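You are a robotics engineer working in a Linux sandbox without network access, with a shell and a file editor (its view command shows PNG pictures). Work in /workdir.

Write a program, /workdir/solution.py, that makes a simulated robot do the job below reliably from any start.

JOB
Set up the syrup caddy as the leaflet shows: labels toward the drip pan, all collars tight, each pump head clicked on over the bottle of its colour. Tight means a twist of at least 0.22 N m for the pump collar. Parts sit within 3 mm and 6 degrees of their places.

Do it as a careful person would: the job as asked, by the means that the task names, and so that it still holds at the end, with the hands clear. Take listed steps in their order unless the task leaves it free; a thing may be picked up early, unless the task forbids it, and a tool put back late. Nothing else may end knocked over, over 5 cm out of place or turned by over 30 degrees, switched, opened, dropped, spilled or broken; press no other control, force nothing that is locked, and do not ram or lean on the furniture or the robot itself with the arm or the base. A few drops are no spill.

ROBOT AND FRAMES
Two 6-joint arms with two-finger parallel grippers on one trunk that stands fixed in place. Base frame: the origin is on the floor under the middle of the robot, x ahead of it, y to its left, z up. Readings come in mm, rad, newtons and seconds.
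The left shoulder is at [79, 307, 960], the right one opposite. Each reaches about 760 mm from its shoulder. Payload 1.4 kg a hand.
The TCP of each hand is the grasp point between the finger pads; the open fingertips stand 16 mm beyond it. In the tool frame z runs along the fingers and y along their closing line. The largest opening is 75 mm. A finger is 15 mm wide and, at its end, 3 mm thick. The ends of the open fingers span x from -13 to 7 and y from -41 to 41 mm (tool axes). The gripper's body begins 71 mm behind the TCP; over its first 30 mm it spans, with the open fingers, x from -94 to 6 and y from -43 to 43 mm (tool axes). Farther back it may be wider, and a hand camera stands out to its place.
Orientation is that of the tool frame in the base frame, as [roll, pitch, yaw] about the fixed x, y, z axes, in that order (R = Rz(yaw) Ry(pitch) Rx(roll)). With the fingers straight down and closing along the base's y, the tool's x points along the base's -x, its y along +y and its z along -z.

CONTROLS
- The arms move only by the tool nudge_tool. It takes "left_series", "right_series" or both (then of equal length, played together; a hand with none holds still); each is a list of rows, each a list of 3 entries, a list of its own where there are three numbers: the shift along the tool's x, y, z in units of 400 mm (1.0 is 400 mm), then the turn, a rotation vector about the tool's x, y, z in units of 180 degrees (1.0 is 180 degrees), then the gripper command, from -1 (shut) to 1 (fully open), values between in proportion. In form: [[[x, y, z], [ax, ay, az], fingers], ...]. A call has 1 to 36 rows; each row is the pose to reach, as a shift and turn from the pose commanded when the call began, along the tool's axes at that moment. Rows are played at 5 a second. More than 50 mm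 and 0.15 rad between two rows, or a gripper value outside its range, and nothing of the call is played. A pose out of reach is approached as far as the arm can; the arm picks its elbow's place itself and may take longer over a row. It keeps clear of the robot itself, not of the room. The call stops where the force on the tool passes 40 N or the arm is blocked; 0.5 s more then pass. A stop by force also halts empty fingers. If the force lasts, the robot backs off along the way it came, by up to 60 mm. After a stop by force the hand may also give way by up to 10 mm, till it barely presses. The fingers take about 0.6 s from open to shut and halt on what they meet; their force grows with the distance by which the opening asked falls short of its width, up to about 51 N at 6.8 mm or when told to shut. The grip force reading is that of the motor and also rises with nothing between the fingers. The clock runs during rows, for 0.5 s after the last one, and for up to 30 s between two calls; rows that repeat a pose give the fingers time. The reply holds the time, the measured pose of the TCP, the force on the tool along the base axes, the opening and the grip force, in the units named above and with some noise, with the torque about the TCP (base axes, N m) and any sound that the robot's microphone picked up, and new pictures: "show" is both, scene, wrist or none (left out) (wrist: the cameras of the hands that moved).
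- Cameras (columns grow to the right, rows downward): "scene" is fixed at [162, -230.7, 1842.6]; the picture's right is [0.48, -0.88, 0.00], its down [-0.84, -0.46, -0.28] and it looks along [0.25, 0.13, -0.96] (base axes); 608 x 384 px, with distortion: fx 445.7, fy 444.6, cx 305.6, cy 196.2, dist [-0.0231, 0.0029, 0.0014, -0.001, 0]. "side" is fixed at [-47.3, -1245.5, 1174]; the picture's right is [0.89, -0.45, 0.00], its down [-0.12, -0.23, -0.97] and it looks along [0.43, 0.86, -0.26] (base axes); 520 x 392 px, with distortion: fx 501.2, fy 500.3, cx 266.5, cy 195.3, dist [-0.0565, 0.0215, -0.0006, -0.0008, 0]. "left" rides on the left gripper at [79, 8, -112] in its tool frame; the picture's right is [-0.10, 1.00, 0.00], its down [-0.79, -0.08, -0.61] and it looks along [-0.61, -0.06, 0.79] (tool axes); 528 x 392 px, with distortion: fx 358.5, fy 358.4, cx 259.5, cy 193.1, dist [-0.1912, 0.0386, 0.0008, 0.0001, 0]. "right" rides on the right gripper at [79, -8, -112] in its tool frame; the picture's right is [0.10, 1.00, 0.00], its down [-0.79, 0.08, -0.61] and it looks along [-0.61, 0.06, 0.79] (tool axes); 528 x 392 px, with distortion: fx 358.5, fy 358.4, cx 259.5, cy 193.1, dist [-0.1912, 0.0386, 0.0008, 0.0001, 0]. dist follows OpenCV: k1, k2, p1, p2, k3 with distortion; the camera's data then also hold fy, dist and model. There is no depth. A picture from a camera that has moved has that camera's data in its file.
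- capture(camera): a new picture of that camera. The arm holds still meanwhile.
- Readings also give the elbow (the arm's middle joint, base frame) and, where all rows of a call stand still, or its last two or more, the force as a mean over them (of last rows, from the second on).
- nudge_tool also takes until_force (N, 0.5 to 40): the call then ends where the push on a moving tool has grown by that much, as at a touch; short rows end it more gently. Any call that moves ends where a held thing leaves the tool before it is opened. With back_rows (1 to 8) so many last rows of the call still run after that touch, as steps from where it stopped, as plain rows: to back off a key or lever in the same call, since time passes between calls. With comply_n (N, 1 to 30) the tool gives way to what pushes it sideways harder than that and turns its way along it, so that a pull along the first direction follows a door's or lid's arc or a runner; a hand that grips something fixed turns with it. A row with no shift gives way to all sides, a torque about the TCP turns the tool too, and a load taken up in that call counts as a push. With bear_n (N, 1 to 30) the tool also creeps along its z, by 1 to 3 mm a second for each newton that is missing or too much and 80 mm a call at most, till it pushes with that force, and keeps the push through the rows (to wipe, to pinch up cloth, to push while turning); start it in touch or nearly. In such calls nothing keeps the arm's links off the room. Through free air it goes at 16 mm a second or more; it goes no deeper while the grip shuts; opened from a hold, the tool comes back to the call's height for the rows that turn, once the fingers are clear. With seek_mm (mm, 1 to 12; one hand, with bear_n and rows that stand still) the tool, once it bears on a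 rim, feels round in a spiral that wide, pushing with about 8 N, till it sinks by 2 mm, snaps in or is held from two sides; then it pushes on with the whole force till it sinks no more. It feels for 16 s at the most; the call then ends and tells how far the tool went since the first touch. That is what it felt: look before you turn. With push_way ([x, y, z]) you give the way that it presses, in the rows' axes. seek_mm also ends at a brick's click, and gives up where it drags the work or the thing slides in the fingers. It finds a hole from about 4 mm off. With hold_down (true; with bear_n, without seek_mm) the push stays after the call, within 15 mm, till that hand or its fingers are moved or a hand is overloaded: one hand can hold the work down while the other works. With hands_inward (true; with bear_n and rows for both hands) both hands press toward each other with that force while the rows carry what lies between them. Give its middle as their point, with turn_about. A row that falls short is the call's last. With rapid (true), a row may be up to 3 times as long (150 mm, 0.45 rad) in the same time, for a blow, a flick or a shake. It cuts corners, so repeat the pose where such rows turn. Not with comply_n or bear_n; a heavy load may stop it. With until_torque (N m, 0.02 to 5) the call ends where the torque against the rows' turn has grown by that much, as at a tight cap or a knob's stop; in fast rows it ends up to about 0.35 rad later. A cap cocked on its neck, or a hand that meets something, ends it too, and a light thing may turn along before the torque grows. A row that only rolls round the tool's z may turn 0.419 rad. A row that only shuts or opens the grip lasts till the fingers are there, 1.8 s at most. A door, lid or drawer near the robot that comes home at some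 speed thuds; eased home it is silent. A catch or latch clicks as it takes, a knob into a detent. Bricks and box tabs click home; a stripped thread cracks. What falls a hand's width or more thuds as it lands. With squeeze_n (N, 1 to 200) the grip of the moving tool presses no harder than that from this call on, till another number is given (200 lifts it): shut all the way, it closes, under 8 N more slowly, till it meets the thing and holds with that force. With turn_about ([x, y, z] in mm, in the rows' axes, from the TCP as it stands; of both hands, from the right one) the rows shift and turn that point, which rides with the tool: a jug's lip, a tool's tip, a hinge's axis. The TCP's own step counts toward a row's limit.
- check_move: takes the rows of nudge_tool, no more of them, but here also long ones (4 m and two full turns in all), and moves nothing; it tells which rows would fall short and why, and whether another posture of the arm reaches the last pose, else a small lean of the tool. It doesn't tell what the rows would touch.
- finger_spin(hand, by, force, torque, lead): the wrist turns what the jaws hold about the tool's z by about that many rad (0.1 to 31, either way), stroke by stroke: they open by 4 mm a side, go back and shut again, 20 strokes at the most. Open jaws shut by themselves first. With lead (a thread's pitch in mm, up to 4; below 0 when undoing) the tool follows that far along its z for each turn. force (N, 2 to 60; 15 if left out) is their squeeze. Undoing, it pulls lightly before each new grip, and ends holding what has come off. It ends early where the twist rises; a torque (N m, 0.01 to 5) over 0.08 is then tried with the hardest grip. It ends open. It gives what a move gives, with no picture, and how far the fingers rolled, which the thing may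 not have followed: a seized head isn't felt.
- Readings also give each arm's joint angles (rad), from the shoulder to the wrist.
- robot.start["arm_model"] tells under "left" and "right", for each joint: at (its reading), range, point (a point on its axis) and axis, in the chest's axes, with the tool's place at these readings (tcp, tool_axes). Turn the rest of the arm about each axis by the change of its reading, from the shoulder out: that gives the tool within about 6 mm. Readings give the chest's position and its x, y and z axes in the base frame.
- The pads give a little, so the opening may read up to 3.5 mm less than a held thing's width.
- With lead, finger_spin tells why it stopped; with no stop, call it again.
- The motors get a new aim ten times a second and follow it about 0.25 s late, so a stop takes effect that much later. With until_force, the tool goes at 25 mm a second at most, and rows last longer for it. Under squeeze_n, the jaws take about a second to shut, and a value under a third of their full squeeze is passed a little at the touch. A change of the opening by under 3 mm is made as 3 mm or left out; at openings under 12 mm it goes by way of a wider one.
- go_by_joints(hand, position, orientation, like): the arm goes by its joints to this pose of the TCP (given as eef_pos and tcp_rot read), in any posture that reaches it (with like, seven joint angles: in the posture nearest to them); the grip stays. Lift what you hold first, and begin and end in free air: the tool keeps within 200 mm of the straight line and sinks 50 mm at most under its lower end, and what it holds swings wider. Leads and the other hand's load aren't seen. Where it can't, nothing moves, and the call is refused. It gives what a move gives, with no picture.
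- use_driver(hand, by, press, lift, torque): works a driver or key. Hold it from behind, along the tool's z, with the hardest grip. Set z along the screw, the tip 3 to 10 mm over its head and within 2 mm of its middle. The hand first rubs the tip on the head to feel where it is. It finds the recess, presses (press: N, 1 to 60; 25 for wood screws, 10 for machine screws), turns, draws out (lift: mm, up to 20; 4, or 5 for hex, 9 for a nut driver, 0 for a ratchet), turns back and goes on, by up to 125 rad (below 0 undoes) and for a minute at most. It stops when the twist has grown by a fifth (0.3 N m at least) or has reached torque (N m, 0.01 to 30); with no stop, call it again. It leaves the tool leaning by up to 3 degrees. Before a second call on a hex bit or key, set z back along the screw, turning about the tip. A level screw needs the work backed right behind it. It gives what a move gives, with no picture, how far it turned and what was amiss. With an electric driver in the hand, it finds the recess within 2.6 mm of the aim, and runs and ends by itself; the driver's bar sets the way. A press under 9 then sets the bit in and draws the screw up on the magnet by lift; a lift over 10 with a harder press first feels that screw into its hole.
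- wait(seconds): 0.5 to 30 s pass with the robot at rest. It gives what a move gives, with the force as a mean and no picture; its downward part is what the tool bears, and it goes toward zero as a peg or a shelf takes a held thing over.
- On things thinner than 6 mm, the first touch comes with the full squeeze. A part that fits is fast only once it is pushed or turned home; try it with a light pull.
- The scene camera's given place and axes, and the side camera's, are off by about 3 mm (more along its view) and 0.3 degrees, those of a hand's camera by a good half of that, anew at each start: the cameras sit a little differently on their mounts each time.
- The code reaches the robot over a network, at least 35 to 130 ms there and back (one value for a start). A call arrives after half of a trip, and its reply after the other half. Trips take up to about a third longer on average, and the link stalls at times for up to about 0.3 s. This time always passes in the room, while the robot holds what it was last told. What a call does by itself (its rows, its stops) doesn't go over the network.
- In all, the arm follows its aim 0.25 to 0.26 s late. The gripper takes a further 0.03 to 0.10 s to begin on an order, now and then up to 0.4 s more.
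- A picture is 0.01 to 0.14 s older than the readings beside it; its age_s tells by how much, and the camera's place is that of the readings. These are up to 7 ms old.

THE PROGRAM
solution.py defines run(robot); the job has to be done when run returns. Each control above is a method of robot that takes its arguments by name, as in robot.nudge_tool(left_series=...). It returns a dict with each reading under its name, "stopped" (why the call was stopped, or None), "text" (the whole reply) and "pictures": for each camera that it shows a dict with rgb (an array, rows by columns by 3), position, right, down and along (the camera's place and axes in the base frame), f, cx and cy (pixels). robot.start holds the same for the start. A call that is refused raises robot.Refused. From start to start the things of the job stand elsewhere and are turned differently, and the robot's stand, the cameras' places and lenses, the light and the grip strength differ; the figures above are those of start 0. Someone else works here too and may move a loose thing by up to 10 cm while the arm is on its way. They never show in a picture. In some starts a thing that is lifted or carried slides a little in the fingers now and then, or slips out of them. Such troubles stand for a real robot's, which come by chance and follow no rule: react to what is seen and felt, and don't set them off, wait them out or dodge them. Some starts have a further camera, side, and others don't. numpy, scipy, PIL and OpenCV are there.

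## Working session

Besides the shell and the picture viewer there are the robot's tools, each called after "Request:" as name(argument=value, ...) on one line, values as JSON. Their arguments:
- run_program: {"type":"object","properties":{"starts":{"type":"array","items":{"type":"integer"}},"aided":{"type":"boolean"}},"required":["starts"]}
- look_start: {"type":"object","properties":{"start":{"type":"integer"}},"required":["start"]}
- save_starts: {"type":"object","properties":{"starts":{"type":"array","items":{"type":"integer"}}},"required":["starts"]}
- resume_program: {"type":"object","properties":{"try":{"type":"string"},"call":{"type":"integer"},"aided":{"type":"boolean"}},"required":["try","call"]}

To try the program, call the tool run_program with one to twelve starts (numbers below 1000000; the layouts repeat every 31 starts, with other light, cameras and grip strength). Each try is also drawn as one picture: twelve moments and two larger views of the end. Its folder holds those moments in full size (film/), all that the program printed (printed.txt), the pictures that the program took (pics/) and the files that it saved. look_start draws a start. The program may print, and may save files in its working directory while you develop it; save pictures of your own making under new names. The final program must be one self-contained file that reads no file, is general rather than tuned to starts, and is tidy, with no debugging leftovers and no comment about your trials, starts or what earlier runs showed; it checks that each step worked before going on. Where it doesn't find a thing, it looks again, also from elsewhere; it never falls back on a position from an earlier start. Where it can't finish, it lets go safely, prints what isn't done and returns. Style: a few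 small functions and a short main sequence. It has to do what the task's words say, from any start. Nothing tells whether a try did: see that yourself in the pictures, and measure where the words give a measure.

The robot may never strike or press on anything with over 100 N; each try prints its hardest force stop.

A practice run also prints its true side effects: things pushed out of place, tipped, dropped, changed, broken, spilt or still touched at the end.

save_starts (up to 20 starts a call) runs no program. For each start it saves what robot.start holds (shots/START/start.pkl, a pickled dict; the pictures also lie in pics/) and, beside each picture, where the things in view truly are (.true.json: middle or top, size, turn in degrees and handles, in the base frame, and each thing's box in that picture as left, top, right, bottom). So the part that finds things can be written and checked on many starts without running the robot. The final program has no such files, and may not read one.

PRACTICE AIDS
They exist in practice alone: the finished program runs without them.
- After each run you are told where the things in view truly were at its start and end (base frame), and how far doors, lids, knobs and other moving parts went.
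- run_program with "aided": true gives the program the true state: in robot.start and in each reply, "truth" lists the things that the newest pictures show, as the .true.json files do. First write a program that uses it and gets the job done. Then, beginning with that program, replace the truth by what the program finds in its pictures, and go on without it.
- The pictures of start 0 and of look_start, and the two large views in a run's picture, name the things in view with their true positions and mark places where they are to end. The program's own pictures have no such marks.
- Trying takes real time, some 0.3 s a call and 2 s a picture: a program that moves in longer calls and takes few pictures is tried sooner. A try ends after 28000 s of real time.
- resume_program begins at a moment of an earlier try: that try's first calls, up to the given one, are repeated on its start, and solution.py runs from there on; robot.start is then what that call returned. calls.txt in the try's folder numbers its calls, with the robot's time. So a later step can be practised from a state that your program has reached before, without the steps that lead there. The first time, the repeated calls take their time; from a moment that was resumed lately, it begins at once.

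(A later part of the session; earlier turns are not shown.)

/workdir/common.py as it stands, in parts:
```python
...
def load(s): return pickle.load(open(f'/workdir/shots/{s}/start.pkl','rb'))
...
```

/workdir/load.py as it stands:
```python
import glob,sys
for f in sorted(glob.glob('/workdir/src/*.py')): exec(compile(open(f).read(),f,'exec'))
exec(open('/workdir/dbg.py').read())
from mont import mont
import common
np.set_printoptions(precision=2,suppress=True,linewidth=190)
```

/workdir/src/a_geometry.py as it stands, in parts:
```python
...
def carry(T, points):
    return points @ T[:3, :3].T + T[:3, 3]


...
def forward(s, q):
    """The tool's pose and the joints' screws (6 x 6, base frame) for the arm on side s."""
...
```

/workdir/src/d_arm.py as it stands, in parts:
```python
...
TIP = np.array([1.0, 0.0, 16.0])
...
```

```bash
cd /workdir && cat src/f_cell.py src/g_steps.py dbg.py
```

```text
# ---------------------------------------------------------------- the robot at the table

TABLE_TOP = Shape([box(600, 0, TABLE - 100, TABLE, 500, 900)])
LEAFLET = Shape([box(0, 0, 0, 280, 10, 260)])


class Failed(Exception):
    """A step did not work."""


class Cell:
    def __init__(self, robot):
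        self.robot, self.belief, self.things = robot, Belief(), []
        self.arms = [Arm(robot, side, self.belief) for side in SIDES]
        self.active = None

    def all(self, kind):
        return [t for t in self.things if t.kind == kind]

    def obstacles(self, *without):
        found = [(t.shape, t.pose()) for t in self.things if t not in without]
        for caddy in self.all("caddy"):
            found.append((LEAFLET, pose(rot([0, 0.25, 0]), caddy.pose()[:3, 3] + [160, -80, 0])))
        return found + [(TABLE_TOP, np.eye(4))]

    def look(self, arm):
        """Takes a hand picture and measures everything in it."""
        picture = arm.picture()
        return {thing: measure(picture, thing, self.things) for thing in self.things}

    def route(self, arm, goal):
        """Poses through which the hand and its load get to the goal with room to spare."""
        start, balls = arm.pose(), hand_balls(arm.opening)
        if arm.held:
            balls = np.vstack([balls, load_balls(arm.held, arm.held.local())])
        obstacles = self.obstacles(arm.held)
        ends = clearance(obstacles, [start, goal], balls)

        def leg(A, B):
            path = between(A, B, 12, 0.06)
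            if min(slack(arm.s, T) for T in path[::2]) < min(0.06, slack(arm.s, start) - 0.01):
                return np.inf
            places = np.array([T[:3, 3] for T in path])
            need = np.minimum(22, np.minimum(*[gap - 2 + 0.25 * norm(places - T[:3, 3], axis=1)
                                               for gap, T in zip(ends, (start, goal))]))
            return len(path) + 30 * max(0, (need - clearance(obstacles, path, balls)).max())

        def raised(T):
            inward = unit(np.r_[[60, 300 * arm.s] - T[:2, 3], 0])
            ways = [shifted(T, UP * up + inward * back) for up in (0, 40, 80, 130, 190) for back in (0, 60, 130)]
            return [W for W in ways if slack(arm.s, W) > 0.06]

        direct = leg(start, goal)
        if direct <= len(between(start, goal, 12, 0.06)):
            return [goal]
        outs = sorted(((leg(start, A), A) for A in raised(start)), key=lambda v: v[0])
        ins = sorted(((leg(B, goal), B) for B in raised(goal)), key=lambda v: v[0])
        homes = [flat(330, 230 * arm.s, z, -0.25 * arm.s - yaw_of(goal)) @ pose(goal[:3, :3]) for z in (960, 1030)]
        best = direct, [goal]
        for a, A in outs:
            for b, B in ins:
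                for via in [[]] + [[H] for H in homes]:
                    stops = [A] + via + [B]
                    if a + b + sum(norm(P[:3, 3] - Q[:3, 3]) / 12 for P, Q in zip(stops, stops[1:])) < best[0] - 3:
                        cost = a + b + sum(leg(P, Q) for P, Q in zip(stops, stops[1:]))
                        best = min(best, (cost, stops + [goal]), key=lambda v: v[0])
        if best[0] > 400:
            raise Failed("no free way for the hand")
        return best[1]

    def park(self, arm):
        arm.glide(self.route(arm, pointing((200, 480 * arm.s, 1010), 50 * DEG * arm.s, 0)), 45)

    def travel(self, arm, goal, opening=None):
        if self.active not in (None, arm):
            self.park(self.active)
        self.active = arm
        if opening is not None and abs(opening - arm.opening) > 2:
            arm.fingers(opening)
        arm.bias *= 0.5
        arm.glide(self.route(arm, goal), 25 if arm.held else 40)

    def holds(self, thing, place, rise, room, options=None):
        """The ways (cost, arm, grasp, pose of the part) to hold a part at a place, the cheapest first."""
        obstacles, found = self.obstacles(thing), []
        for arm, k in options or [(arm, k) for arm in self.arms for k in range(len(GRASPS[thing.kind]))]:
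            grasp = GRASPS[thing.kind][k]
            cost, turned = stance(arm.s, thing, grasp, place, rise, obstacles, GRIP_WIDTH[thing.kind] + room)
            if turned is not None:
                found.append((cost + awkwardness(grasp), arm, k, turned))
        return sorted(found, key=lambda v: v[0])

    def free_spots(self, thing):
        """Places on the table, between the parts, where one can be set down for a new grip."""
        grid = np.array([[x, y, TABLE + 10] for x in range(280, 500, 20) for y in range(-260, 261, 20)], float)
        room = np.min([shape.distance(carry(inv(T), grid)) for shape, T in self.obstacles(thing)[:-1]], axis=0)
        cost = np.abs(grid[:, 0] - 380) + 0.5 * np.abs(grid[:, 1]) - 3 * np.minimum(room, 80)
        cost[(room < thing.shape.solids[:, 4:6].max() + 20) | ~self.on_table(grid)] = np.inf
        spots = []
        while len(spots) < 5 and cost.min() < np.inf:
            spots.append(grid[cost.argmin()])
            cost[norm(grid - spots[-1], axis=1) < 60] = np.inf
        return spots

    def on_table(self, points):
        return points[:, 0] > min(t.guess[0, 3] for t in self.things if t.parent is None)

    def next_move(self, thing, goal):
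        """Arm, grasp and the part's poses at both ends; the last is a spot on the way where one grip won't do."""
        kind = thing.kind
        picks = self.holds(thing, thing.pose(), 108 if kind == "pump" else 25, GRIP_ROOM[kind])
        puts = self.holds(thing, goal, WAY_IN[kind], 3 if kind == "pan" else 8)
        plans = [(a + b, arm, k, P, Q, True) for a, arm, k, P in picks for b, other, j, Q in puts
                 if (other, j) == (arm, k)]
        if kind != "pump" and picks and puts and min([p[0] for p in plans] + [99]) > picks[0][0] + puts[0][0] + 3:
            firsts, seconds = ({(arm, k): (cost, P) for cost, arm, k, P in found[:24]} for found in (picks, puts))
            for x, y, _ in self.free_spots(thing):
                for yaw in np.arange(0, 360 if TURNS[kind] < 24 else 1, 30) * DEG:
                    spot = flat(x, y, TABLE, yaw)
                    again = [c + seconds[arm, k][0] for c, arm, k, _ in self.holds(thing, spot, 25, GRIP_ROOM[kind], seconds)]
                    for c, arm, k, Q in self.holds(thing, spot, 25, 14, firsts):
                        cost = firsts[arm, k][0] + c + min(again + [30]) + 1
                        plans.append((cost, arm, k, firsts[arm, k][1], Q, False))
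                if plans and min(p[0] for p in plans) < picks[0][0] + puts[0][0] + 4:
                    break
        if not plans:
            raise Failed(f"no way to reach the {thing.name} or its place")
        cost, arm, k, P, Q, last = min(plans, key=lambda v: v[0])
        return arm, GRASPS[kind][k], P, Q, last, cost


# ---------------------------------------------------------------- handling a part

SQUEEZE = {"pan": 30, "bottle": 40, "pump": 30, "collar": 30, "head": 40}


def line_up(cell, arm, target, point=TIP, within=1.0, tries=3):
    """Settles at the pose that target() gives, looking again until the pictures agree."""
    for _ in range(tries):
        arm.settle(target(), point, within)
        seen = cell.look(arm)
        if norm(arm.miss(target(), point)[:2]) < within:
            break
    return seen


def take_hold(arm, thing, turn):
    """Lets a gripped part ride on the hand: the pads have centred it and set it upright between them."""
    T = inv(arm.pose()) @ thing.pose() @ turn
    axis = unit(T[:3, 2] * [1, 0, 1])
    T[:3, :3] = rot(np.cross(T[:3, 2], axis)) @ T[:3, :3]
    if thing.kind in ("pan", "bottle"):
        T = T @ flat(yaw=-((np.arctan2(-T[1, 0], T[1, 1]) * -1 + np.pi / 4) % (np.pi / 2) - np.pi / 4))
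    T[1, 3] = 0
    thing.put(T, spread(1.5, 1.5, 0.015, 0.03), arm)
    arm.held = thing


def pick(cell, arm, thing, grasp, turned):
    turn = inv(thing.pose()) @ turned
    width = GRIP_WIDTH[thing.kind]

    def target():
        return thing.pose() @ turn @ grasp

    cell.travel(arm, backed_off(target(), 55), width + GRIP_ROOM[thing.kind])
    cell.look(arm)
    line_up(cell, arm, lambda: backed_off(target(), 28), within=2.0)
    arm.settle(target(), within=1.5)
    arm.fingers(0, squeeze_n=SQUEEZE[thing.kind])
    if not width - 6 < arm.opening < width + 3:
        raise Failed(f"the fingers missed the {thing.name}")
    take_hold(arm, thing, turn)
    cell.look(arm)
    arm.glide([shifted(arm.pose(), UP * (108 if thing.kind == "pump" else 25))], 10)
    cell.look(arm)


def let_go(cell, arm, parent, T, doubt, room=12):
    thing, arm.held = arm.held, None
    arm.fingers(arm.opening + room)
    thing.put(T, doubt, parent)
    arm.glide([backed_off(arm.pose(), 55)], 12)
    cell.look(arm)


def set_down(cell, arm, spot):
    thing = arm.held
    T = spot @ inv(thing.local())
    cell.travel(arm, shifted(T, UP * 25))
    cell.look(arm)
    T = spot @ inv(thing.local())
    arm.settle(shifted(T, UP * 4), within=3)
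    arm.settle(shifted(T, UP * -3), within=9)
    P = thing.pose()
    let_go(cell, arm, None, flat(*P[:2, 3], TABLE, yaw_of(P)), spread(2, 0.3, 0.002, 0.04), 16)


def fetch(cell, thing, goal):
    """Gets a part into a grip in which it can be put at the goal; gives the arm and the turn it will have there."""
    for _ in range(4):
        arm, grasp, turned, end, last, _ = cell.next_move(thing, goal())
        say('move', thing.name, arm.side, last, 'tilt', np.degrees(np.arccos(-grasp[2, 2])).round(), 'yaws', np.degrees([yaw_of(turned @ grasp), yaw_of(end @ grasp)]).round(), end[:3, 3].round())
        turn = inv(goal()) @ end
        pick(cell, arm, thing, grasp, turned)
        if last:
            return arm, turn
        set_down(cell, arm, end)
    raise Failed(f"no grip found for the {thing.name}")


import pickle,os
LOG=[]
def tpose(t):
    T=flat(*t['centre'][:2],t['foot_top_z'][0],np.radians(t['yaw']))
    return T@flat(0,14.5,0) if 'head' in t['name'] else T
KINDS={'syrup caddy':'caddy','steel drip pan':'pan','syrup bottle':'bottle','syrup pump':'pump','pump collar':'collar','pump head':'head','rack':'rack'}
def kind_of(t):
    for k,v in KINDS.items():
        if t['name'].endswith(k): return v,(t['name'].split()[0] if v in('bottle','head') else None)
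    return None,None
def overlay(pic,things,k=1,quals=None):
    im=cv2.resize(np.ascontiguousarray(pic.data['rgb'][...,::-1]),None,fx=k,fy=k,interpolation=cv2.INTER_CUBIC)
    im[cv2.resize(pic.clear,None,fx=k,fy=k,interpolation=cv2.INTER_NEAREST)==0]//=2
    back=inv(pic.camera.pose())
    for t in things:
        uv=pic.trace(t.shape,back@t.pose(),[(o.shape,back@o.pose()) for o in things if o is not t],3)[0]
        for u,v in uv: cv2.circle(im,(int((u+.5)*k),int((v+.5)*k)),0,(0,255,0),-1)
        if len(uv) and quals and quals.get(t) is not None: cv2.putText(im,'%.2f'%quals[t],tuple(int(a) for a in uv.mean(0)*k),0,.4,(0,255,255),1)
    return im
class Spy:
    """wraps the robot: logs every call"""
    def __init__(s,robot):
        s.r=robot;s.start=robot.start;s.Refused=robot.Refused;s.n=0;s.truth=robot.start.get('truth',[]);s.clock=0
    def __getattr__(s,name):
        def call(**kw):
            r=getattr(s.r,name)(**kw);s.n+=1
            if r.get('truth'): s.truth=r['truth']
            s.clock=r.get('clock',s.clock)
            extra=[l for l in r.get('text','').split('\n') if l and name!='check_move' and not l.startswith(('clock','left_','right_','chest','left joints','right joints','taken','stopped'))][:3]
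            if r.get('stopped') or extra: say('!!',name,r.get('stopped'),extra)
            s.text=r.get('text');return r
        return call
SPY=[None];OUT=[]
def say(*a):
    with np.printoptions(precision=1,suppress=True,linewidth=200):
        line=' '.join('%.2f'%v if isinstance(v,float) else str(v) for v in a)
    with open('say.txt','a') as f: f.write('[%d %.0fs] '%(SPY[0].n,SPY[0].clock)+line+'\n' if SPY[0] else line+'\n')
def true_of(t):
    c=[x for x in SPY[0].truth if kind_of(x)==(t.kind,t.colour) and 'size' in x]
    if not c: return None
    m=carry(t.pose(),np.array([0,-14.5*(t.kind=='head'),{'pump':67}.get(t.kind,t.shape.middle[2])]));x=min(c,key=lambda x:norm(x['centre']-m))
    return x,m
def report(t,tag=''):
    r=true_of(t)
    if r is None: return say(tag,t.name,'no truth')
    x,m=r;T=t.pose();say(tag,t.name,'true',x['centre'],'z',x['foot_top_z'],'yaw',x['yaw'],'tilt',x['tilt'],'| est-true',m-x['centre'],'yaw %.1f tilt %.1f'%(np.degrees(yaw_of(T)),np.degrees(np.arccos(min(1,T[2,2])))))
def snapshot(c,arm,full=True):
    d=dict(side=arm.side,opening=arm.opening,tool=arm.pose(),cam=arm.camera.pose(),mount=arm.camera.local(),things=[(t.kind,t.colour,t.pose(),t is arm.held) for t in c.things])
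    if full: d['S']=[(lambda G:G@c.belief.P@G.T)(t.relative(arm.camera)[1]) for t in c.things]
    return d
def spy_on(robot):
    SPY[0]=Spy(robot);look=Cell.look;os.makedirs('o',exist_ok=True);pic=Arm.picture;last=[None]
    def picture(a): last[0]=pic(a);return last[0]
    def look2(c,arm,*a,**k):
        pre=snapshot(c,arm);q=look(c,arm,*a,**k);pickle.dump(dict(pre=pre,post=snapshot(c,arm,False),data=last[0].data,truth=SPY[0].truth,q=[q.get(t) for t in c.things]),open('o/%04d.pkl'%SPY[0].n,'wb'))
        cv2.imwrite('o/%04d.jpg'%SPY[0].n,overlay(last[0],c.things,2,q),[1,85])
        if arm.held: report(arm.held,'  look q=%s w=%.1f'%(q.get(arm.held) and round(float(q[arm.held]),2),arm.opening))
        return q
    Arm.picture=picture;Cell.look=look2
    return SPY[0]
def aided_cell(robot):
    if len(robot.start.get('pictures',{}))<3:
        robot.start=dict(robot.wait(seconds=.5));robot.start['pictures']={k:robot.capture(camera=k)['pictures'][k] for k in('left','right','scene')}
    c=Cell(robot)
    for a in c.arms: a.resume();c.park(a)
    tr=robot.capture(camera='scene')['truth'];rng=np.random.default_rng(0)
    for t in tr:
        k,col=kind_of(t)
        if k: c.things.append(Thing(c.belief,k,col,tpose(t),spread(3,.3,.002,.03) if t['foot_top_z'][0]<741 else spread(2,1,.01,.03)))
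    c.things.sort(key=lambda t:list(SHAPES).index(t.kind))
    return c
def viewpoint(s,target,yaw,tilt,dist,up=18):
    T=pointing((0,0,0),yaw,tilt);a=(37.6-up)*DEG
    T[:3,3]=target-T[:3,:3]@(np.array([79,8*s,-112])+dist*np.array([-np.sin(a),0,np.cos(a)]));return T
def calibrate(c):
    C=c.all('caddy')[0].pose()[:3,3]
    for a in c.arms:
        h=np.arctan2(C[1]-300*a.s,C[0]-60)
        for dy in(0,-.7,.7):
            for tilt in np.arange(10,60,5)*DEG:
                T=viewpoint(a.s,C,h+dy,tilt,380)
                if slack(a.s,T)>.15: c.travel(a,T);c.look(a);break
        say(a.side,c.belief.x[a.zero]*1000)
def state(arm,tag):
    r=arm.reply;s=arm.side;say(tag,'tip',carry(arm.pose(),TIP),'lag',carry(arm.command,TIP)-carry(arm.reading,TIP),'F',r[s+'_ft_force'],'M',r[s+'_moment'],'w',arm.opening,r[s+'_gripper_force'])
```

```bash
cd /workdir && cat e10.py e11.py && cat t23.py && cat t22.py && python3 t22.py
```

```text
def tr(robot,arm,*things):
    robot.capture(camera=arm.side)
    for t in things: report(t)
def rel(seat,thing): return untwist(inv(seat)@thing.pose())*[1,1,1,57,57,57]
def probe(robot,c):
    rng=np.random.default_rng(1);out=[]
    for arm in c.arms:
        while len(out)<(60 if arm.s>0 else 260):
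            T=by_tip((rng.uniform(200,520),arm.s*rng.uniform(-330,330),rng.choice([750,750,810,900])),rng.uniform(-2,2)-arm.s*.8,rng.uniform(0,50)*DEG)
            if slack(arm.s,T)<.1: continue
            d=untwist(inv(arm.command)@T)
            try: r=robot.check_move(**{arm.side+'_series':[[list(d[:3]/400),list(d[3:]/np.pi),1.]]})['text']
            except robot.Refused as x: r='refused '+str(x)
            out.append((arm.s,T,r))
    pickle.dump(out,open('probe.pkl','wb'))
def press(c,robot,arm,b,h,mode):
    top=b.pose()@flat(z=177);best=None
    for tilt in np.arange(0,45,3)*DEG:
        for y in np.arange(-180,180,15)*DEG:
            T=by_tip(top[:3,3],y,tilt)
            if min(slack(arm.s,T),slack(arm.s,shifted(T,UP*25)))>.15:
                e=arm.spring(T,-25*UP);cost=norm(e[3:])
                if slack(arm.s,arm.aim(T,e))>0 and(best is None or cost<best[0]): best=cost,T,e,y,tilt
    _,T,e,y,tilt=best;say('press',mode,arm.side,'yaw/tilt',np.degrees([y,tilt]),'e25',e*1000)
    c.travel(arm,shifted(T,UP*25),0);c.look(arm);T=by_tip((b.pose()@flat(z=177))[:3,3],y,tilt);arm.settle(shifted(T,UP*7));arm.creep(shifted(T,UP*7),T)
    for f in (4,8,11,14,17,20,24,28):
        try:
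            if mode=='spring': arm.send(arm.shake(T,arm.spring(T,-f*UP)))
            else:
                arm.send([arm.command]*12,bear_n=f,push_way=list(arm.command[:3,:3].T@-UP))
        except (Interrupted,robot.Refused) as x: say('X',f,x);break
        say(f,'tip',carry(arm.pose(),TIP)-carry(T,TIP),'turn',untwist(inv(T)@arm.pose())[3:]*57,'lag',untwist(inv(arm.reading)@arm.command)*[1,1,1,57,57,57],'F',arm.reply[arm.side+'_ft_force'])
        tr(robot,arm,h)
        if (carry(arm.pose(),TIP)-carry(T,TIP))[2]<-14: break
    if mode!='spring': arm.resume()
    arm.glide([shifted(T,UP*25)],12);tr(robot,arm,h,b,c.all('caddy')[0])
def tighten(c,robot,arm,k):
    G=by_tip((0,0,4.5),0,15*DEG);z=[0.];at=lambda y:flat(*(k.pose()[:3,3]+UP*z[0]),y*DEG)@G
    c.travel(arm,backed_off(at(70),50),50);c.look(arm)
    def arc(a,b_,n): return [arm.aim(at(y)) for y in np.linspace(a,b_,n)]
    for stroke in range(12):
        arm.settle(at(70),within=2,tries=1);arm.fingers(0,squeeze_n=14);done=False
        try: arm.send(arc(70,-50,17)[1:]+[arm.aim(at(-50))]*2,until_torque=.15)
        except Interrupted as x: done=True
        y=np.degrees(yaw_of(arm.pose()));z[0]-=.66*(70-y)/120;arm.fingers(47);arm.send(arc(y,70,17))
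        if done: break
    arm.settle(at(70),within=1.5);arm.fingers(0,squeeze_n=200)
    for y in range(65,-20,-5):
        arm.send(arm.shake(at(y)));M=arm.reply['right_moment'];say('ramp',y,M)
        if M[2]>.45: break
    arm.settle(arm.pose(),within=9);arm.fingers(48);k.put(shifted(k.pose(),UP*z[0]),spread(1,1.5,.01,.01));arm.glide([backed_off(arm.pose(),55)],12);c.look(arm);report(k)
def peck(c,arm,b,off):
    h=arm.held;seat=lambda:b.pose()@flat(z=160);target=lambda z:seat()@flat(*off,z)@inv(h.local())
    arm.settle(target(10),h.local()[:3,3],.7,3);c.look(arm);say('hover',off,rel(seat(),h))
    arm.creep(target(10),target(0),1.2);a=rel(seat(),h);arm.send(arm.shake(target(-2),arm.spring(target(0),-2.5*UP)));d=rel(seat(),h);c.look(arm);say('down',a[:3],d[:3],rel(seat(),h),'F',arm.reply[arm.side+'_ft_force'])
    return rel(seat(),h)[2]<-4
def run(robot):
    robot=spy_on(robot);c=aided_cell(robot);caddy=c.all('caddy')[0];probe(robot,c);calibrate(c);arms=c.arms
    tighten(c,robot,arms[1],max(c.all('collar'),key=lambda t:t.pose()[2,3]))
    for i,a,mode in ((1,1,'spring'),(0,0,'bear')):
      try:
        b=c.all('bottle')[i];h=[t for t in c.all('head') if t.colour==b.colour][0];P=flat(z=160)
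        c.arms=arms[:1] if i==0 else arms
        arm,turn=fetch(c,h,lambda:b.pose()@P);c.arms=arms
        c.travel(arm,b.pose()@flat(z=182)@inv(h.local()));c.look(arm)
        for off in ([(0,0),(3,0),(-3,0),(0,3),(0,-3),(1.5,0),(-1.5,0),(0,1.5),(0,-1.5)] if i==1 else [])+[None]:
            if off is None:
                for off in ((0,0),(1.5,0),(-1.5,0),(0,1.5),(0,-1.5)):
                    if peck(c,arm,b,off): break
                    arm.creep(arm.pose(),shifted(arm.pose(),UP*12),3)
            else:
                peck(c,arm,b,off);arm.creep(arm.pose(),shifted(arm.pose(),UP*16),3)
        arm.settle(arm.pose(),within=9)
        let_go(c,arm,b,inv(b.pose())@h.pose(),spread(.7,2,.01,.03));report(h)
        press(c,robot,arms[a],b,h,mode)
      except (Interrupted,Failed,TypeError) as x: say('XX',repr(x))
def run(robot):
    robot=spy_on(robot);c=Cell(robot);arm=c.arms[1];arm.resume();rng=np.random.default_rng(0);L=[]
    def go(tag,qs,goal):
        q0=arm.q.copy();arm.send([forward(-1,q)[0] for q in qs]);L.append((tag,q0,np.array(qs),goal,arm.q.copy()))
    for k,(p,y,t) in enumerate((((430,-170,920),0,12),((570,-50,930),10,28),((330,-130,800),60,5))):
        C=by_tip(p,y*DEG,t*DEG);arm.send([shifted(arm.command,UP*10),C])
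        for mode in ('ff2','ff5','shake','small'):
            for i in range(14):
                T=shifted(C,rng.uniform(-4,4,3)) if mode!='small' else shifted(forward(-1,arm.q)[0],rng.uniform(-1.5,1.5,3));T[:3,:3]=C[:3,:3];g=inverse(-1,T);ff=FRICTION*np.sign(g-arm.q)
                if mode in('ff2','small'): go((k,mode),[g+ff]*2,g)
                if mode=='ff5': go((k,mode),[arm.q+(g-arm.q)*a+ff for a in(0,.33,.66,1,1)],g)
                if mode=='shake': go((k,mode),[g+FRICTION*a for a in (1.2,-1,0.8,-0.6,0.4,-0.2,0)],g)
                if i%7==6: go((k,'hold'),[L[-1][2][-1]]*5,g)
    pickle.dump(L,open('log.pkl','wb'))
from load import *
np.set_printoptions(precision=1)
for f in sorted(glob.glob('runs/01[6-8]_start*/log.pkl')):
    L=pickle.load(open(f,'rb'));print(f)
    for k in range(3):
        for mode in ('ff2','ff5','small','shake','hold'):
            R=[r for r in L if r[0]==(k,mode)]
            lag=np.array([r[2][-1]-r[4] for r in R])*1000;mv=np.array([r[4]-r[1] for r in R])*1000;want=np.array([r[3]-r[1] for r in R])*1000
            e=np.array([carry(forward(-1,r[4])[0],TIP)-carry(forward(-1,r[3])[0],TIP) for r in R])
            if mode=='hold': print(k,mode,'moved',np.abs(mv).mean(0));continue
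            if mode=='shake': print(k,mode,'lag',lag.mean(0),'sd',lag.std(0),'tip',e.mean(0),e.std(0));continue
            P=[lag[(want[:,j]>0)&(mv[:,j]>1.2),j] for j in range(6)];N=[lag[(want[:,j]<0)&(mv[:,j]<-1.2),j] for j in range(6)]
            m=lambda X,fn:np.array([fn(x) if len(x) else np.nan for x in X])
            print(k,mode,'+',m(P,np.mean),'-',m(N,np.mean),'sd',(m(P,np.std)+m(N,np.std))/2,'tip',e.std(0))
from load import *
P=pickle.load(open('runs/015_start28/probe.pkl','rb'))
BODY=Shape([box(40,0,700,848,122,425),box(-20,0,800,2000,35,35,35)]+[box(60,y,800,1250,50,50,50) for y in(-300,300)])
g=[(clearance([(BODY,np.eye(4))],[T],hand_balls(75),99)[0],'ok' if 'every row' in r else 'BODY' if 'body' in r and 'no clear' in r else 'path') for s,T,r in P]
print('BODY',np.sort([a for a,k in g if k=='BODY']).round());print('ok',np.sort([a for a,k in g if k=='ok']).round()[:25])
for s in range(31):
    tr=[t for t in common.truth(s) if 'size' in t];parts=[t for t in tr if kind_of(t)[0]];C=[t for t in parts if 'caddy' in t['name']][0];R=[t for t in parts if 'rack' in t['name']]
    xs=[t['centre'][0] for t in parts if kind_of(t)[0] in('bottle','head','collar')]
    L=[(t['name'].split()[0][:3],int(t['centre'][0]),int(t['centre'][1]),int(t['yaw'])) for t in tr if 'leaflet' in t['name']]
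    pan=[t for t in parts if 'pan' in t['name']][0]
    print(s,'caddy',C['centre'][:2],C['yaw'],'pan',pan['centre'][:2],pan['yaw'],'rack',R and (R[0]['centre'][:2],R[0]['yaw']),'x',min(xs),max(xs),L)
print([(t['name'],t['size']) for t in tr if not kind_of(t)[0]])
BODY [-89 -82 -64 -60 -50 -37 -35 -34 -34 -31 -29 -25 -23 -17 -17 -15 -13 -13 -12 -11 -11 -11  -9  -7  -6  -6  -5  -4   0   2   6]
ok [-3  7 11 13 14 16 16 18 18 21 23 24 26 26 30 31 32 35 36 36 38 39 39 39 40]
0 caddy [529.0, -218.0] -92.0 pan [333.0, -394.0] 99.0 rack [] x 367.0 589.0 []
1 caddy [574.0, -161.0] 103.0 pan [441.0, -161.0] -86.0 rack ([555.0, -348.0], -3.0) x 365.0 596.0 []
2 caddy [544.0, -139.0] -87.0 pan [375.0, -152.0] -121.0 rack [] x 343.0 611.0 []
3 caddy [531.0, -17.0] -75.0 pan [386.0, -141.0] -90.0 rack ([541.0, -229.0], 0.0) x 342.0 608.0 []
4 caddy [499.0, -119.0] -101.0 pan [316.0, -208.0] 50.0 rack [] x 301.0 550.0 []
5 caddy [556.0, -90.0] -100.0 pan [367.0, -2.0] 67.0 rack ([447.0, -301.0], -10.0) x 381.0 591.0 []
6 caddy [514.0, -160.0] -90.0 pan [362.0, -113.0] 66.0 rack [] x 252.0 520.0 []
7 caddy [545.0, -38.0] -84.0 pan [318.0, -17.0] 95.0 rack ([478.0, -260.0], 17.0) x 347.0 596.0 []
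8 caddy [500.0, -273.0] -94.0 pan [339.0, -244.0] 110.0 rack ([475.0, -477.0], -7.0) x 271.0 545.0 []
9 caddy [452.0, -131.0] -99.0 pan [313.0, -164.0] -94.0 rack ([443.0, -373.0], 2.0) x 295.0 554.0 []
10 caddy [539.0, 25.0] -95.0 pan [372.0, -53.0] -87.0 rack [] x 328.0 608.0 []
11 caddy [617.0, -65.0] -89.0 pan [480.0, -126.0] 90.0 rack ([502.0, -316.0], -13.0) x 392.0 629.0 []
12 caddy [546.0, -84.0] -85.0 pan [349.0, -183.0] 109.0 rack ([528.0, -309.0], 5.0) x 310.0 560.0 []
13 caddy [539.0, -152.0] 74.0 pan [345.0, -266.0] -97.0 rack [] x 321.0 604.0 []
14 caddy [588.0, -128.0] -77.0 pan [419.0, -70.0] -91.0 rack [] x 348.0 669.0 []
15 caddy [596.0, -144.0] -77.0 pan [401.0, -168.0] 78.0 rack [] x 402.0 669.0 []
16 caddy [547.0, -265.0] -83.0 pan [382.0, -158.0] -71.0 rack [] x 339.0 608.0 []
17 caddy [518.0, -167.0] -94.0 pan [393.0, -79.0] -80.0 rack ([525.0, -355.0], -3.0) x 321.0 605.0 []
18 caddy [555.0, -110.0] -91.0 pan [379.0, -131.0] -138.0 rack ([432.0, -301.0], 11.0) x 350.0 532.0 []
19 caddy [543.0, -116.0] -95.0 pan [413.0, -81.0] -90.0 rack [] x 315.0 615.0 []
20 caddy [623.0, -13.0] -92.0 pan [424.0, -63.0] -95.0 rack ([506.0, -260.0], -7.0) x 365.0 656.0 []
21 caddy [555.0, -87.0] 85.0 pan [378.0, -81.0] 59.0 rack ([499.0, -329.0], 0.0) x 322.0 633.0 []
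22 caddy [561.0, -66.0] -92.0 pan [447.0, 8.0] -86.0 rack ([472.0, -272.0], 4.0) x 362.0 551.0 []
23 caddy [549.0, -180.0] -102.0 pan [398.0, -183.0] -92.0 rack ([430.0, -404.0], 16.0) x 311.0 561.0 []
24 caddy [482.0, -229.0] -94.0 pan [269.0, -278.0] -90.0 rack [] x 292.0 516.0 []
25 caddy [609.0, -210.0] -91.0 pan [435.0, -231.0] 132.0 rack ([466.0, -417.0], 9.0) x 381.0 652.0 []
26 caddy [560.0, 64.0] -101.0 pan [524.0, -156.0] -19.0 rack ([504.0, -277.0], -2.0) x 377.0 651.0 []
27 caddy [481.0, -83.0] -90.0 pan [344.0, -56.0] 68.0 rack ([457.0, -333.0], 1.0) x 355.0 597.0 []
28 caddy [452.0, -165.0] -101.0 pan [294.0, -121.0] 92.0 rack ([390.0, -356.0], -4.0) x 216.0 498.0 []
29 caddy [544.0, -73.0] 97.0 pan [402.0, -28.0] -95.0 rack ([474.0, -313.0], 0.0) x 308.0 587.0 []
30 caddy [474.0, -371.0] -78.0 pan [318.0, -411.0] -92.0 rack [] x 252.0 561.0 []
[]
```

```bash
cd /workdir && cat e9.py && cat e7.py | head -80 && cat load.py common.py mont.py zoom.py && ls runs
```

```text
def insert(cell,arm,seat,h0,h1,low=np.zeros(3)):
    thing=arm.held
    target=lambda h: seat()@flat(z=h)@inv(thing.local())
    cell.travel(arm,target(h0+8));cell.look(arm)
    line_up(cell,arm,lambda:target(h0),carry(thing.local(),low),.9,2)
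    say('hover',h0,untwist(inv(seat())@thing.pose())*[1,1,1,57,57,57])
    arm.creep(target(h0),target(h1),1.5);arm.send(arm.shake(target(h1),arm.spring(target(h1),-2.5*UP)));d=untwist(inv(seat())@thing.pose())*[1,1,1,57,57,57];say('down',h1,d);state(arm,'down');cell.look(arm)
def tr(robot,arm,*things):
    robot.capture(camera=arm.side)
    for t in things: report(t)
def press(c,robot,arm,b,h,mode):
    top=b.pose()@flat(z=177);best=None
    for tilt in np.arange(0,45,3)*DEG:
        for y in np.arange(-180,180,15)*DEG:
            T=by_tip(top[:3,3],y,tilt)
            if min(slack(arm.s,T),slack(arm.s,shifted(T,UP*25)))>.15:
                e=arm.spring(T,-25*UP);cost=norm(e[3:])
                if slack(arm.s,arm.aim(T,e))>0 and(best is None or cost<best[0]): best=cost,T,e,y,tilt
    _,T,e,y,tilt=best;say('press',mode,arm.side,'yaw/tilt',np.degrees([y,tilt]),'e25',e*1000)
    c.travel(arm,shifted(T,UP*25),0);c.look(arm);T=by_tip((b.pose()@flat(z=177))[:3,3],y,tilt);arm.settle(shifted(T,UP*5));arm.creep(shifted(T,UP*5),T)
    for f in (4,8,12,16,20,24,28):
        try:
            if mode=='spring': arm.send(arm.shake(T,arm.spring(T,-f*UP)))
            else:
                arm.send([arm.command]*12,bear_n=f,push_way=list(arm.command[:3,:3].T@-UP))
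        except (Interrupted,robot.Refused) as x: say('X',f,x);break
        say(f,'tip',carry(arm.pose(),TIP)-carry(T,TIP),'turn',untwist(inv(T)@arm.pose())[3:]*57,'lag',untwist(inv(arm.reading)@arm.command)*[1,1,1,57,57,57],'F',arm.reply[arm.side+'_ft_force'])
        if f==8 or mode!='spring': say([l for l in robot.text.split('\n') if not l.startswith(('left','right','chest'))])
        tr(robot,arm,h)
    if mode!='spring': arm.resume()
    arm.glide([shifted(T,UP*25)],12);tr(robot,arm,h,b,c.all('caddy')[0])
def run(robot):
    robot=spy_on(robot);c=aided_cell(robot);caddy=c.all('caddy')[0];arm=c.arms[1];calibrate(c)
    b=c.all('bottle')[1];k=max(c.all('collar'),key=lambda t:t.pose()[2,3]);p=min(c.all('pump'),key=lambda t:norm(t.pose()[:2,3]-b.pose()[:2,3]))
    G=by_tip((0,0,4.5),0,15*DEG);z=[0.];at=lambda y:flat(*(k.pose()[:3,3]+UP*z[0]),y*DEG)@G
    c.travel(arm,backed_off(at(70),50),50);c.look(arm);done=False
    def arc(a,b_,n): return [arm.aim(at(y)) for y in np.linspace(a,b_,n)]
    for stroke in range(14):
        arm.settle(at(70),within=2,tries=2);arm.fingers(0,squeeze_n=14)
        try:
            arm.send(arc(70,-50,17)[1:]+[arm.aim(at(-50))]*2,until_torque=.15)
        except Interrupted as x: done=True
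        say('stroke',stroke,'yaw %.1f'%np.degrees(yaw_of(arm.pose())),'tip',carry(arm.pose(),TIP)-b.pose()[:3,3],arm.reply['right_moment'],arm.reply['right_ft_force'],arm.opening,arm.reply['right_gripper_force'])
        tr(robot,arm,k)
        y=np.degrees(yaw_of(arm.pose()));z[0]-=.66*(70-y)/120
        arm.fingers(47);arm.send(arc(y,70,17))
        if done and stroke>4: break
        done=False
    c.look(arm);arm.settle(at(70),within=1.5);arm.fingers(0,squeeze_n=200);say('hard',arm.opening,arm.reply['right_gripper_force']);tr(robot,arm,k,b,caddy,p)
    for y in range(67,-20,-3):
        try: arm.send(arm.shake(at(y)))
        except Interrupted as x: say('X',x);break
        M=arm.reply['right_moment'];say('ramp',y,'yaw %.1f'%np.degrees(yaw_of(arm.pose())),M,arm.reply['right_ft_force'],arm.opening);tr(robot,arm,k,caddy)
        if abs(M[2])>1.2: break
    arm.settle(arm.pose(),within=9);arm.fingers(48);arm.glide([backed_off(arm.pose(),55)],12);c.look(arm);report(k);report(b);report(p);report(caddy)
    for i,a,mode in ((1,1,'spring'),(2,0,'bear'),(0,0,'spring')):
      try:
        b=c.all('bottle')[i];h=[t for t in c.all('head') if t.colour==b.colour][0];P=flat(z=152)
        arm,turn=fetch(c,h,lambda:b.pose()@P)
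        insert(c,arm,lambda:b.pose()@P,13,1)
        arm.settle(arm.pose(),within=9)
        let_go(c,arm,b,inv(b.pose())@h.pose(),spread(.7,2,.01,.03));report(h)
        press(c,robot,c.arms[a],b,h,mode)
      except (Interrupted,Failed,TypeError) as x: say('XX',repr(x))
def insert(cell,arm,seat,stages,low=np.zeros(3)):
    thing=arm.held
    target=lambda h: seat()@flat(z=h)@inv(thing.local())
    cell.travel(arm,target(stages[0]+8));cell.look(arm)
    for h0,h1 in zip(stages,stages[1:]):
        line_up(cell,arm,lambda:target(h0),carry(thing.local(),low),.9,3)
        say('hover',h0,untwist(inv(seat())@thing.pose())*[1,1,1,57,57,57])
        arm.creep(target(h0),target(h1),1.5 if h0-h1<40 else 3);d=untwist(inv(seat())@thing.pose())*[1,1,1,57,57,57];say('down',h1,d);state(arm,'down');cell.look(arm)
def run(robot):
    robot=spy_on(robot);c=aided_cell(robot);calibrate(c);caddy=c.all('caddy')[0]
    bs=c.all('bottle');ps=sorted(c.all('pump'),key=lambda t:t.pose()[0,3])
    for b,p in zip(bs,ps):
        P=flat(z=26)
        arm,turn=fetch(c,p,lambda:b.pose()@P)
        insert(c,arm,lambda:b.pose()@P@turn,[106,40,-4])
        let_go(c,arm,b,P,spread(.7,1.5,.01,.01));report(p);report(b)
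    b=bs[1];k=c.all('collar')[1];P=flat(z=120)
    arm,turn=fetch(c,k,lambda:b.pose()@P)
    insert(c,arm,lambda:b.pose()@P@turn,[45,32,-10])
    let_go(c,arm,b,P,spread(.7,4,.01,.01));report(k);report(b)
import glob,sys
for f in sorted(glob.glob('/workdir/src/*.py')): exec(compile(open(f).read(),f,'exec'))
exec(open('/workdir/dbg.py').read())
from mont import mont
import common
np.set_printoptions(precision=2,suppress=True,linewidth=190)
import json,pickle,glob,numpy as np,cv2
def load(s): return pickle.load(open(f'/workdir/shots/{s}/start.pkl','rb'))
def truth(s):
    out=[]
    for f in sorted(glob.glob(f'/workdir/shots/{s}/pics/*.true.json')):
        for t in json.load(open(f))['things']:
            if not any(o['name']==t['name'] and np.allclose(o['centre'],t['centre'],atol=2) for o in out): out.append(t)
    return out
def project(cam,P):
    P=np.atleast_2d(np.asarray(P,float))-cam['position']
    x=P@cam['right'];y=P@cam['down'];z=P@cam['along']
    x=x/z;y=y/z;r2=x*x+y*y;k1,k2,p1,p2,k3=cam['dist']
    g=1+k1*r2+k2*r2*r2+k3*r2**3
    return np.c_[cam['f']*(x*g+2*p1*x*y+p2*(r2+2*x*x))+cam['cx'],cam['fy']*(y*g+p1*(r2+2*y*y)+2*p2*x*y)+cam['cy']]
def ortho(cam,z,x0=150,x1=900,y0=-650,y1=600,s=1.0):
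    xs=np.arange(x1,x0,-s);ys=np.arange(y1,y0,-s)
    X,Y=np.meshgrid(xs,ys,indexing='ij')
    uv=project(cam,np.c_[X.ravel(),Y.ravel(),np.full(X.size,z)]).astype(np.float32).reshape(*X.shape,2)
    return cv2.remap(cam['rgb'],uv[...,0],uv[...,1],cv2.INTER_CUBIC)
def grid(im,x0,y0,x1,y1,k,step=20):
    c=cv2.resize(im[y0:y1,x0:x1],None,fx=k,fy=k,interpolation=cv2.INTER_CUBIC)
    for x in range((x0+step-1)//step*step,x1,step):
        X=int((x-x0+.5)*k);cv2.line(c,(X,0),(X,8),(0,255,255),1);cv2.putText(c,str(x),(X-12,20),0,0.4,(0,255,255),1)
    for y in range((y0+step-1)//step*step,y1,step):
        Y=int((y-y0+.5)*k);cv2.line(c,(0,Y),(8,Y),(0,255,255),1);cv2.putText(c,str(y),(10,Y+4),0,0.4,(0,255,255),1)
    return c
import sys,cv2,numpy as np,os
def mont(ims,cols,scale=1.0,names=None):
    out=[]
    h=max(i.shape[0] for i in ims);w=max(i.shape[1] for i in ims)
    for k,im in enumerate(ims):
        c=np.zeros((h,w,3),np.uint8);c[:im.shape[0],:im.shape[1]]=im
        c=cv2.resize(c,None,fx=scale,fy=scale,interpolation=cv2.INTER_CUBIC if scale>1 else cv2.INTER_AREA)
        if names: cv2.putText(c,str(names[k]),(3,14),0,0.5,(0,255,255),1)
        out.append(c)
    while len(out)%cols: out.append(out[0]*0)
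    return np.vstack([np.hstack(out[i:i+cols]) for i in range(0,len(out),cols)])
if __name__=='__main__':
    cols=int(sys.argv[1]);sc=float(sys.argv[2]);fs=sys.argv[3:]
    cv2.imwrite('/workdir/view/a.png',mont([cv2.imread(f) for f in fs],cols,sc,[os.path.basename(f)[:-4] for f in fs]))
from load import *
def snap(run,n):
    return pickle.load(open('runs/%s/o/%04d.pkl'%(run,n),'rb'))
class Cam:
    def __init__(s,T,m): s.T=T;s.m=m
    def pose(s): return s.T
    def local(s): return s.m
def crop(run,n,kind,colour=None,k=6,size=110,lines=True,off=(0,0,0),which=None,when='post'):
    d=snap(run,n);p=d[when];pic=Picture(d['data'],Cam(p['cam'],p['mount']),p['opening']);back=inv(p['cam'])
    c=[t for t in p['things'] if t[0]==kind and (colour is None or t[1]==colour)]
    uvs=[pic.pixels(carry(back@t[2],SHAPES[kind].middle+off)) for t in c]
    i=which if which is not None else int(np.argmin([norm(u-[260,190]) for u in uvs]));u=uvs[i]
    x0,y0=int(u[0]-size/2),int(u[1]-size/2)
    rgb=np.pad(d['data']['rgb'],((200,200),(200,200),(0,0)))[y0+200:y0+200+size,x0+200:x0+200+size,::-1]
    im=cv2.resize((255*(rgb/255.)**.7).astype(np.uint8),None,fx=k,fy=k,interpolation=cv2.INTER_CUBIC)
    if lines:
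        for t in p['things']:
            uv=pic.trace(SHAPES[t[0]],back@t[2],[(SHAPES[o[0]],back@o[2]) for o in p['things'] if o is not t],2)[0]
            for a,b in uv: cv2.circle(im,(int((a-x0+.5)*k),int((b-y0+.5)*k)),1,(0,255,0),-1)
    cv2.putText(im,'%s %d'%(run[:3],n),(2,14),0,.5,(0,255,255),1);return im
def sheet(ims,cols):
    h=max(i.shape[0] for i in ims);w=max(i.shape[1] for i in ims)
    S=np.zeros((h*((len(ims)+cols-1)//cols),w*cols,3),np.uint8)
    for j,i in enumerate(ims): S[j//cols*h:j//cols*h+i.shape[0],j%cols*w:j%cols*w+i.shape[1]]=i
    cv2.imwrite('view/a.png',S)
003_start15
004_start0
005_start10
006_start10
007_start10
008_start10
009_start27
009_start7
009_start9
010_start9
011_start28
012_start28
013_start28
014_start28
015_start28
016_start17
016_start28
016_start3
```

View /workdir/start0/pics/000_scene.png

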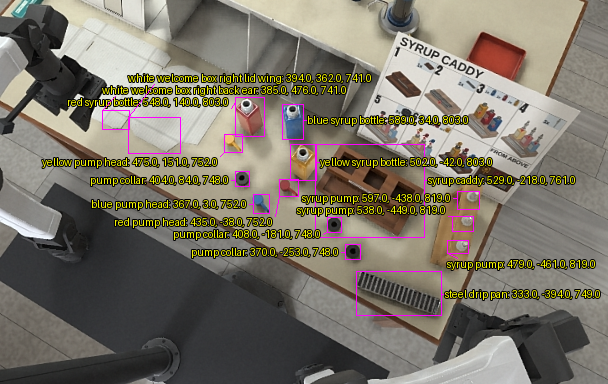

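```bash
cd /workdir && cat > t24.py <<'E'
from load import *
np.set_printoptions(precision=3)
for f in sorted(glob.glob('runs/016_start*/log.pkl'))[:2]:
    L=pickle.load(open(f,'rb'));print(f)
    R=[r for r in L if r[0][0]==1]
    for r in R[::5]: print(r[0],'cmd',r[2][-1],'got',r[4],'tip',(carry(forward(-1,r[4])[0],TIP)-carry(forward(-1,r[2][-1])[0],TIP)).round(1))
    for k in (0,2):
        r=[r for r in L if r[0][0]==k][20];print(r[0],'cmd',r[2][-1],'got',r[4])
E
python3 t24.py; cat t14.py; python3 -c "
from load import *
d=common.load(0);print(d['arm_model']['right'])"
```

```text
runs/016_start17/log.pkl
(1, 'ff2') cmd [0.483 1.154 0.229 1.299 1.72  0.262] got [0.475 1.072 0.43  1.209 1.708 0.268] tip [ -4.7  -4.4 -10.7]
(1, 'ff2') cmd [0.487 1.156 0.229 1.297 1.722 0.28 ] got [0.48  1.038 0.47  1.178 1.716 0.277] tip [-2.3 -4.6 -1.4]
(1, 'ff2') cmd [0.478 1.145 0.229 1.307 1.718 0.258] got [0.475 1.035 0.442 1.204 1.711 0.264] tip [-3.1 -1.7  1.8]
(1, 'hold') cmd [0.488 1.144 0.229 1.31  1.723 0.281] got [0.481 1.042 0.459 1.203 1.711 0.281] tip [-4.4 -4.2 -7.5]
(1, 'ff5') cmd [0.472 1.098 0.317 1.267 1.72  0.262] got [0.474 1.043 0.443 1.21  1.712 0.269] tip [-4.9  0.8 -4.9]
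(1, 'ff5') cmd [0.489 1.095 0.346 1.242 1.723 0.268] got [0.48  1.03  0.482 1.184 1.709 0.273] tip [-3.9 -4.5 -2.9]
(1, 'ff5') cmd [0.471 1.154 0.229 1.299 1.702 0.261] got [0.475 1.047 0.454 1.188 1.705 0.266] tip [-4.1 -0.2 -2.9]
(1, 'shake') cmd [0.485 1.141 0.24  1.292 1.715 0.276] got [0.484 1.039 0.472 1.186 1.715 0.277] tip [-5.5 -3.9 -8.6]
(1, 'shake') cmd [0.483 1.132 0.24  1.3   1.714 0.274] got [0.482 1.037 0.469 1.19  1.714 0.277] tip [ -4.6  -2.8 -10.9]
(1, 'shake') cmd [0.474 1.138 0.24  1.294 1.71  0.266] got [0.474 1.024 0.491 1.168 1.707 0.268] tip [-4.4 -1.7 -6.6]
(1, 'small') cmd [0.475 0.919 0.699 1.044 1.722 0.265] got [0.476 0.926 0.722 1.048 1.715 0.271] tip [ -6.1  -1.1 -11.6]
(1, 'hold') cmd [0.468 0.775 1.048 0.839 1.7   0.258] got [0.472 0.787 1.054 0.851 1.708 0.267] tip [-5.3 -1.2 -8.9]
(1, 'small') cmd [0.48  0.676 1.333 0.653 1.719 0.26 ] got [0.478 0.685 1.345 0.657 1.711 0.265] tip [-4.9 -2.1 -8.4]
(0, 'ff5') cmd [0.322 0.416 1.452 1.06  1.629 0.314] got [0.33  0.435 1.461 1.057 1.639 0.324]
(2, 'ff5') cmd [ 0.597  0.45   1.944  0.679  1.524 -0.451] got [ 0.602  0.429  1.971  0.666  1.527 -0.443]
runs/016_start28/log.pkl
(1, 'ff2') cmd [0.483 1.154 0.229 1.299 1.72  0.262] got [0.474 1.047 0.475 1.182 1.706 0.273] tip [-4.6 -4.4 -9.4]
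(1, 'ff2') cmd [0.487 1.156 0.229 1.297 1.722 0.28 ] got [0.477 1.023 0.528 1.159 1.715 0.276] tip [ -6.2  -7.9 -10.1]
(1, 'ff2') cmd [0.468 1.145 0.229 1.307 1.718 0.258] got [0.47  1.017 0.499 1.181 1.71  0.266] tip [-7.4 -0.5 -5. ]
(1, 'hold') cmd [0.488 1.144 0.229 1.31  1.723 0.281] got [0.481 1.026 0.444 1.208 1.715 0.277] tip [-2.5 -4.3  5.3]
(1, 'ff5') cmd [0.472 1.098 0.317 1.267 1.702 0.262] got [0.474 1.006 0.506 1.175 1.711 0.271] tip [-4.  -2.5 -2.1]
(1, 'ff5') cmd [0.489 1.095 0.346 1.242 1.705 0.282] got [0.482 1.012 0.523 1.157 1.711 0.277] tip [-2.6 -7.3 -3.7]
(1, 'ff5') cmd [0.471 1.154 0.229 1.299 1.702 0.261] got [0.471 1.018 0.509 1.162 1.703 0.268] tip [-4.9 -2.9 -2.6]
(1, 'shake') cmd [0.485 1.141 0.24  1.292 1.715 0.276] got [0.48  1.04  0.415 1.203 1.713 0.276] tip [-0.1 -2.9  7.7]
(1, 'shake') cmd [0.483 1.132 0.24  1.3   1.714 0.274] got [0.482 1.016 0.5   1.176 1.714 0.28 ] tip [-5.3 -3.4 -8. ]
(1, 'shake') cmd [0.474 1.138 0.24  1.294 1.71  0.266] got [0.473 1.01  0.517 1.159 1.71  0.269] tip [-5.4 -3.5 -6.6]
(1, 'small') cmd [0.467 0.85  0.844 0.968 1.7   0.258] got [0.469 0.848 0.885 0.958 1.702 0.266] tip [ -6.2  -2.2 -11.3]
(1, 'hold') cmd [0.474 0.706 1.191 0.764 1.717 0.255] got [0.471 0.71  1.211 0.771 1.704 0.261] tip [-6.8 -2.7 -9.2]
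(1, 'small') cmd [0.468 0.561 1.531 0.569 1.7   0.258] got [0.471 0.562 1.549 0.581 1.706 0.269] tip [-8.1 -3.3 -6.8]
(0, 'ff5') cmd [0.322 0.416 1.452 1.06  1.629 0.314] got [0.326 0.429 1.458 1.053 1.637 0.32 ]
(2, 'ff5') cmd [ 0.597  0.45   1.944  0.679  1.524 -0.451] got [ 0.604  0.423  1.974  0.673  1.53  -0.44 ]
from load import *
from t13 import goal
import time
def cell_of(s):
    class R: start=common.load(s)
    c=Cell(R)
    for t in common.truth(s):
        k,col=kind_of(t)
        if k: c.things.append(Thing(c.belief,k,col,tpose(t),spread(4,.3,.002,.04)))
    return c
if __name__=='__main__':
  for s in range(int(sys.argv[1]),31,2):
    c=cell_of(s);C=c.all('caddy')[0].pose();out=[];t0=time.time()
    for kind in ('pan','bottle','pump','collar','head'):
        ts=c.all(kind);o=''
        if kind=='pump': ts.sort(key=lambda t:t.pose()[0,3])
        for i,t in enumerate(ts):
            P=goal(t,C,t.colour or list(POCKETS)[i]);o+=' '
            try:
              for n in range(4):
                arm,G,_,Q,last,cost=c.next_move(t,P);t.put(Q,np.ones(6));o+='%s%d'%(arm.side[0],round(np.degrees(np.arccos(-G[2,2]))))
                if last: o+='(%d)'%cost;break
            except Failed: o+='---'
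            t.put(P,np.ones(6))
        out.append(o)
    print('%2d'%s,'|'.join(out),'%.0fs'%(time.time()-t0),flush=True)
{'at': [-0.7861, 0.0644, 0.0, 1.5413, 1.51774, 1.58581, -0.78121], 'range': [[-2.58309, 3.01942], [-1.53589, 2.05949], [0.0, 0.0], [0.03491, 3.05433], [-1.53589, 1.53589], [0.03491, 3.10669], [-2.05949, 2.05949]], 'point': [[60.0, -300.0, -40.9], [74.2, -314.1, 0.0], [74.2, -314.1, 0.0], [86.2, -326.2, 263.5], [260.7, -500.9, 314.9], [289.5, -529.8, 241.6], [261.7, -502.7, 205.6]], 'axis': [[0.0, 0.0, 1.0], [0.7076, 0.7067, 0.0], [0.0, 0.0, 0.0], [0.7076, 0.7067, 0.0], [0.7076, 0.7067, 0.0], [-0.7065, 0.7074, -0.0182], [0.0023, -0.0235, -0.9997]], 'slides': [False, False, False, False, False, False, False], 'tcp': [218.0, -505.5, 74.5], 'tool_axes': [[-1.0, 0.0049, -0.0024], [0.005, 0.9997, -0.0235], [0.0023, -0.0235, -0.9997]]}
```

```bash
cd /workdir && grep -l -i "drag\|pocket" e*.py; cat e5.py | head -60; ls runs/010_start9 | head; cat runs/010_start9/printed.txt | head -60
```

```text
e6.py
def run(robot):
    B=Belief();A=Arm(robot,'right',B);A.resume();rng=np.random.default_rng(3);out=[]
    alt=lambda a:np.array(a)*(-1)**np.arange(len(a))
    V={'A':alt([1.2,1,.8,.6,.4,.2,0]),'B':np.repeat(alt([1.2,1,.8,.6,.4,.2,0]),2),'C':alt(np.r_[np.linspace(1.8,.3,13),0]),'D':np.repeat(alt(np.r_[np.linspace(1.5,.3,11),0]),2),'E':alt(np.r_[np.linspace(1.0,.3,9),0])}
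    try:
      A.send([pointing((300,-300,1030),0,0)])
      for k in range(30):
        while True:
            T=pointing((rng.uniform(350,480),rng.uniform(-330,-100),rng.uniform(950,1020)),rng.uniform(-.3,.7),rng.uniform(0,.6))
            if slack(-1,T)>.1: break
        v='ABCDE'[k%5];A.bias*=0;A.send([A.aim(T)]);errs=[A.angles(T)-A.q]
        for it in range(4):
            A.send([A.aim(T,FRICTION*a) for a in V[v]]);errs.append(A.angles(T)-A.q);A.bias+=errs[-1]*(1 if it==0 else .7)
        out.append((v,A.q,np.array(errs)))
    finally: pickle.dump(out,open('log.pkl','wb'))
calls.txt
film
film.png
log.pkl
pics
printed.txt
solution.py
```

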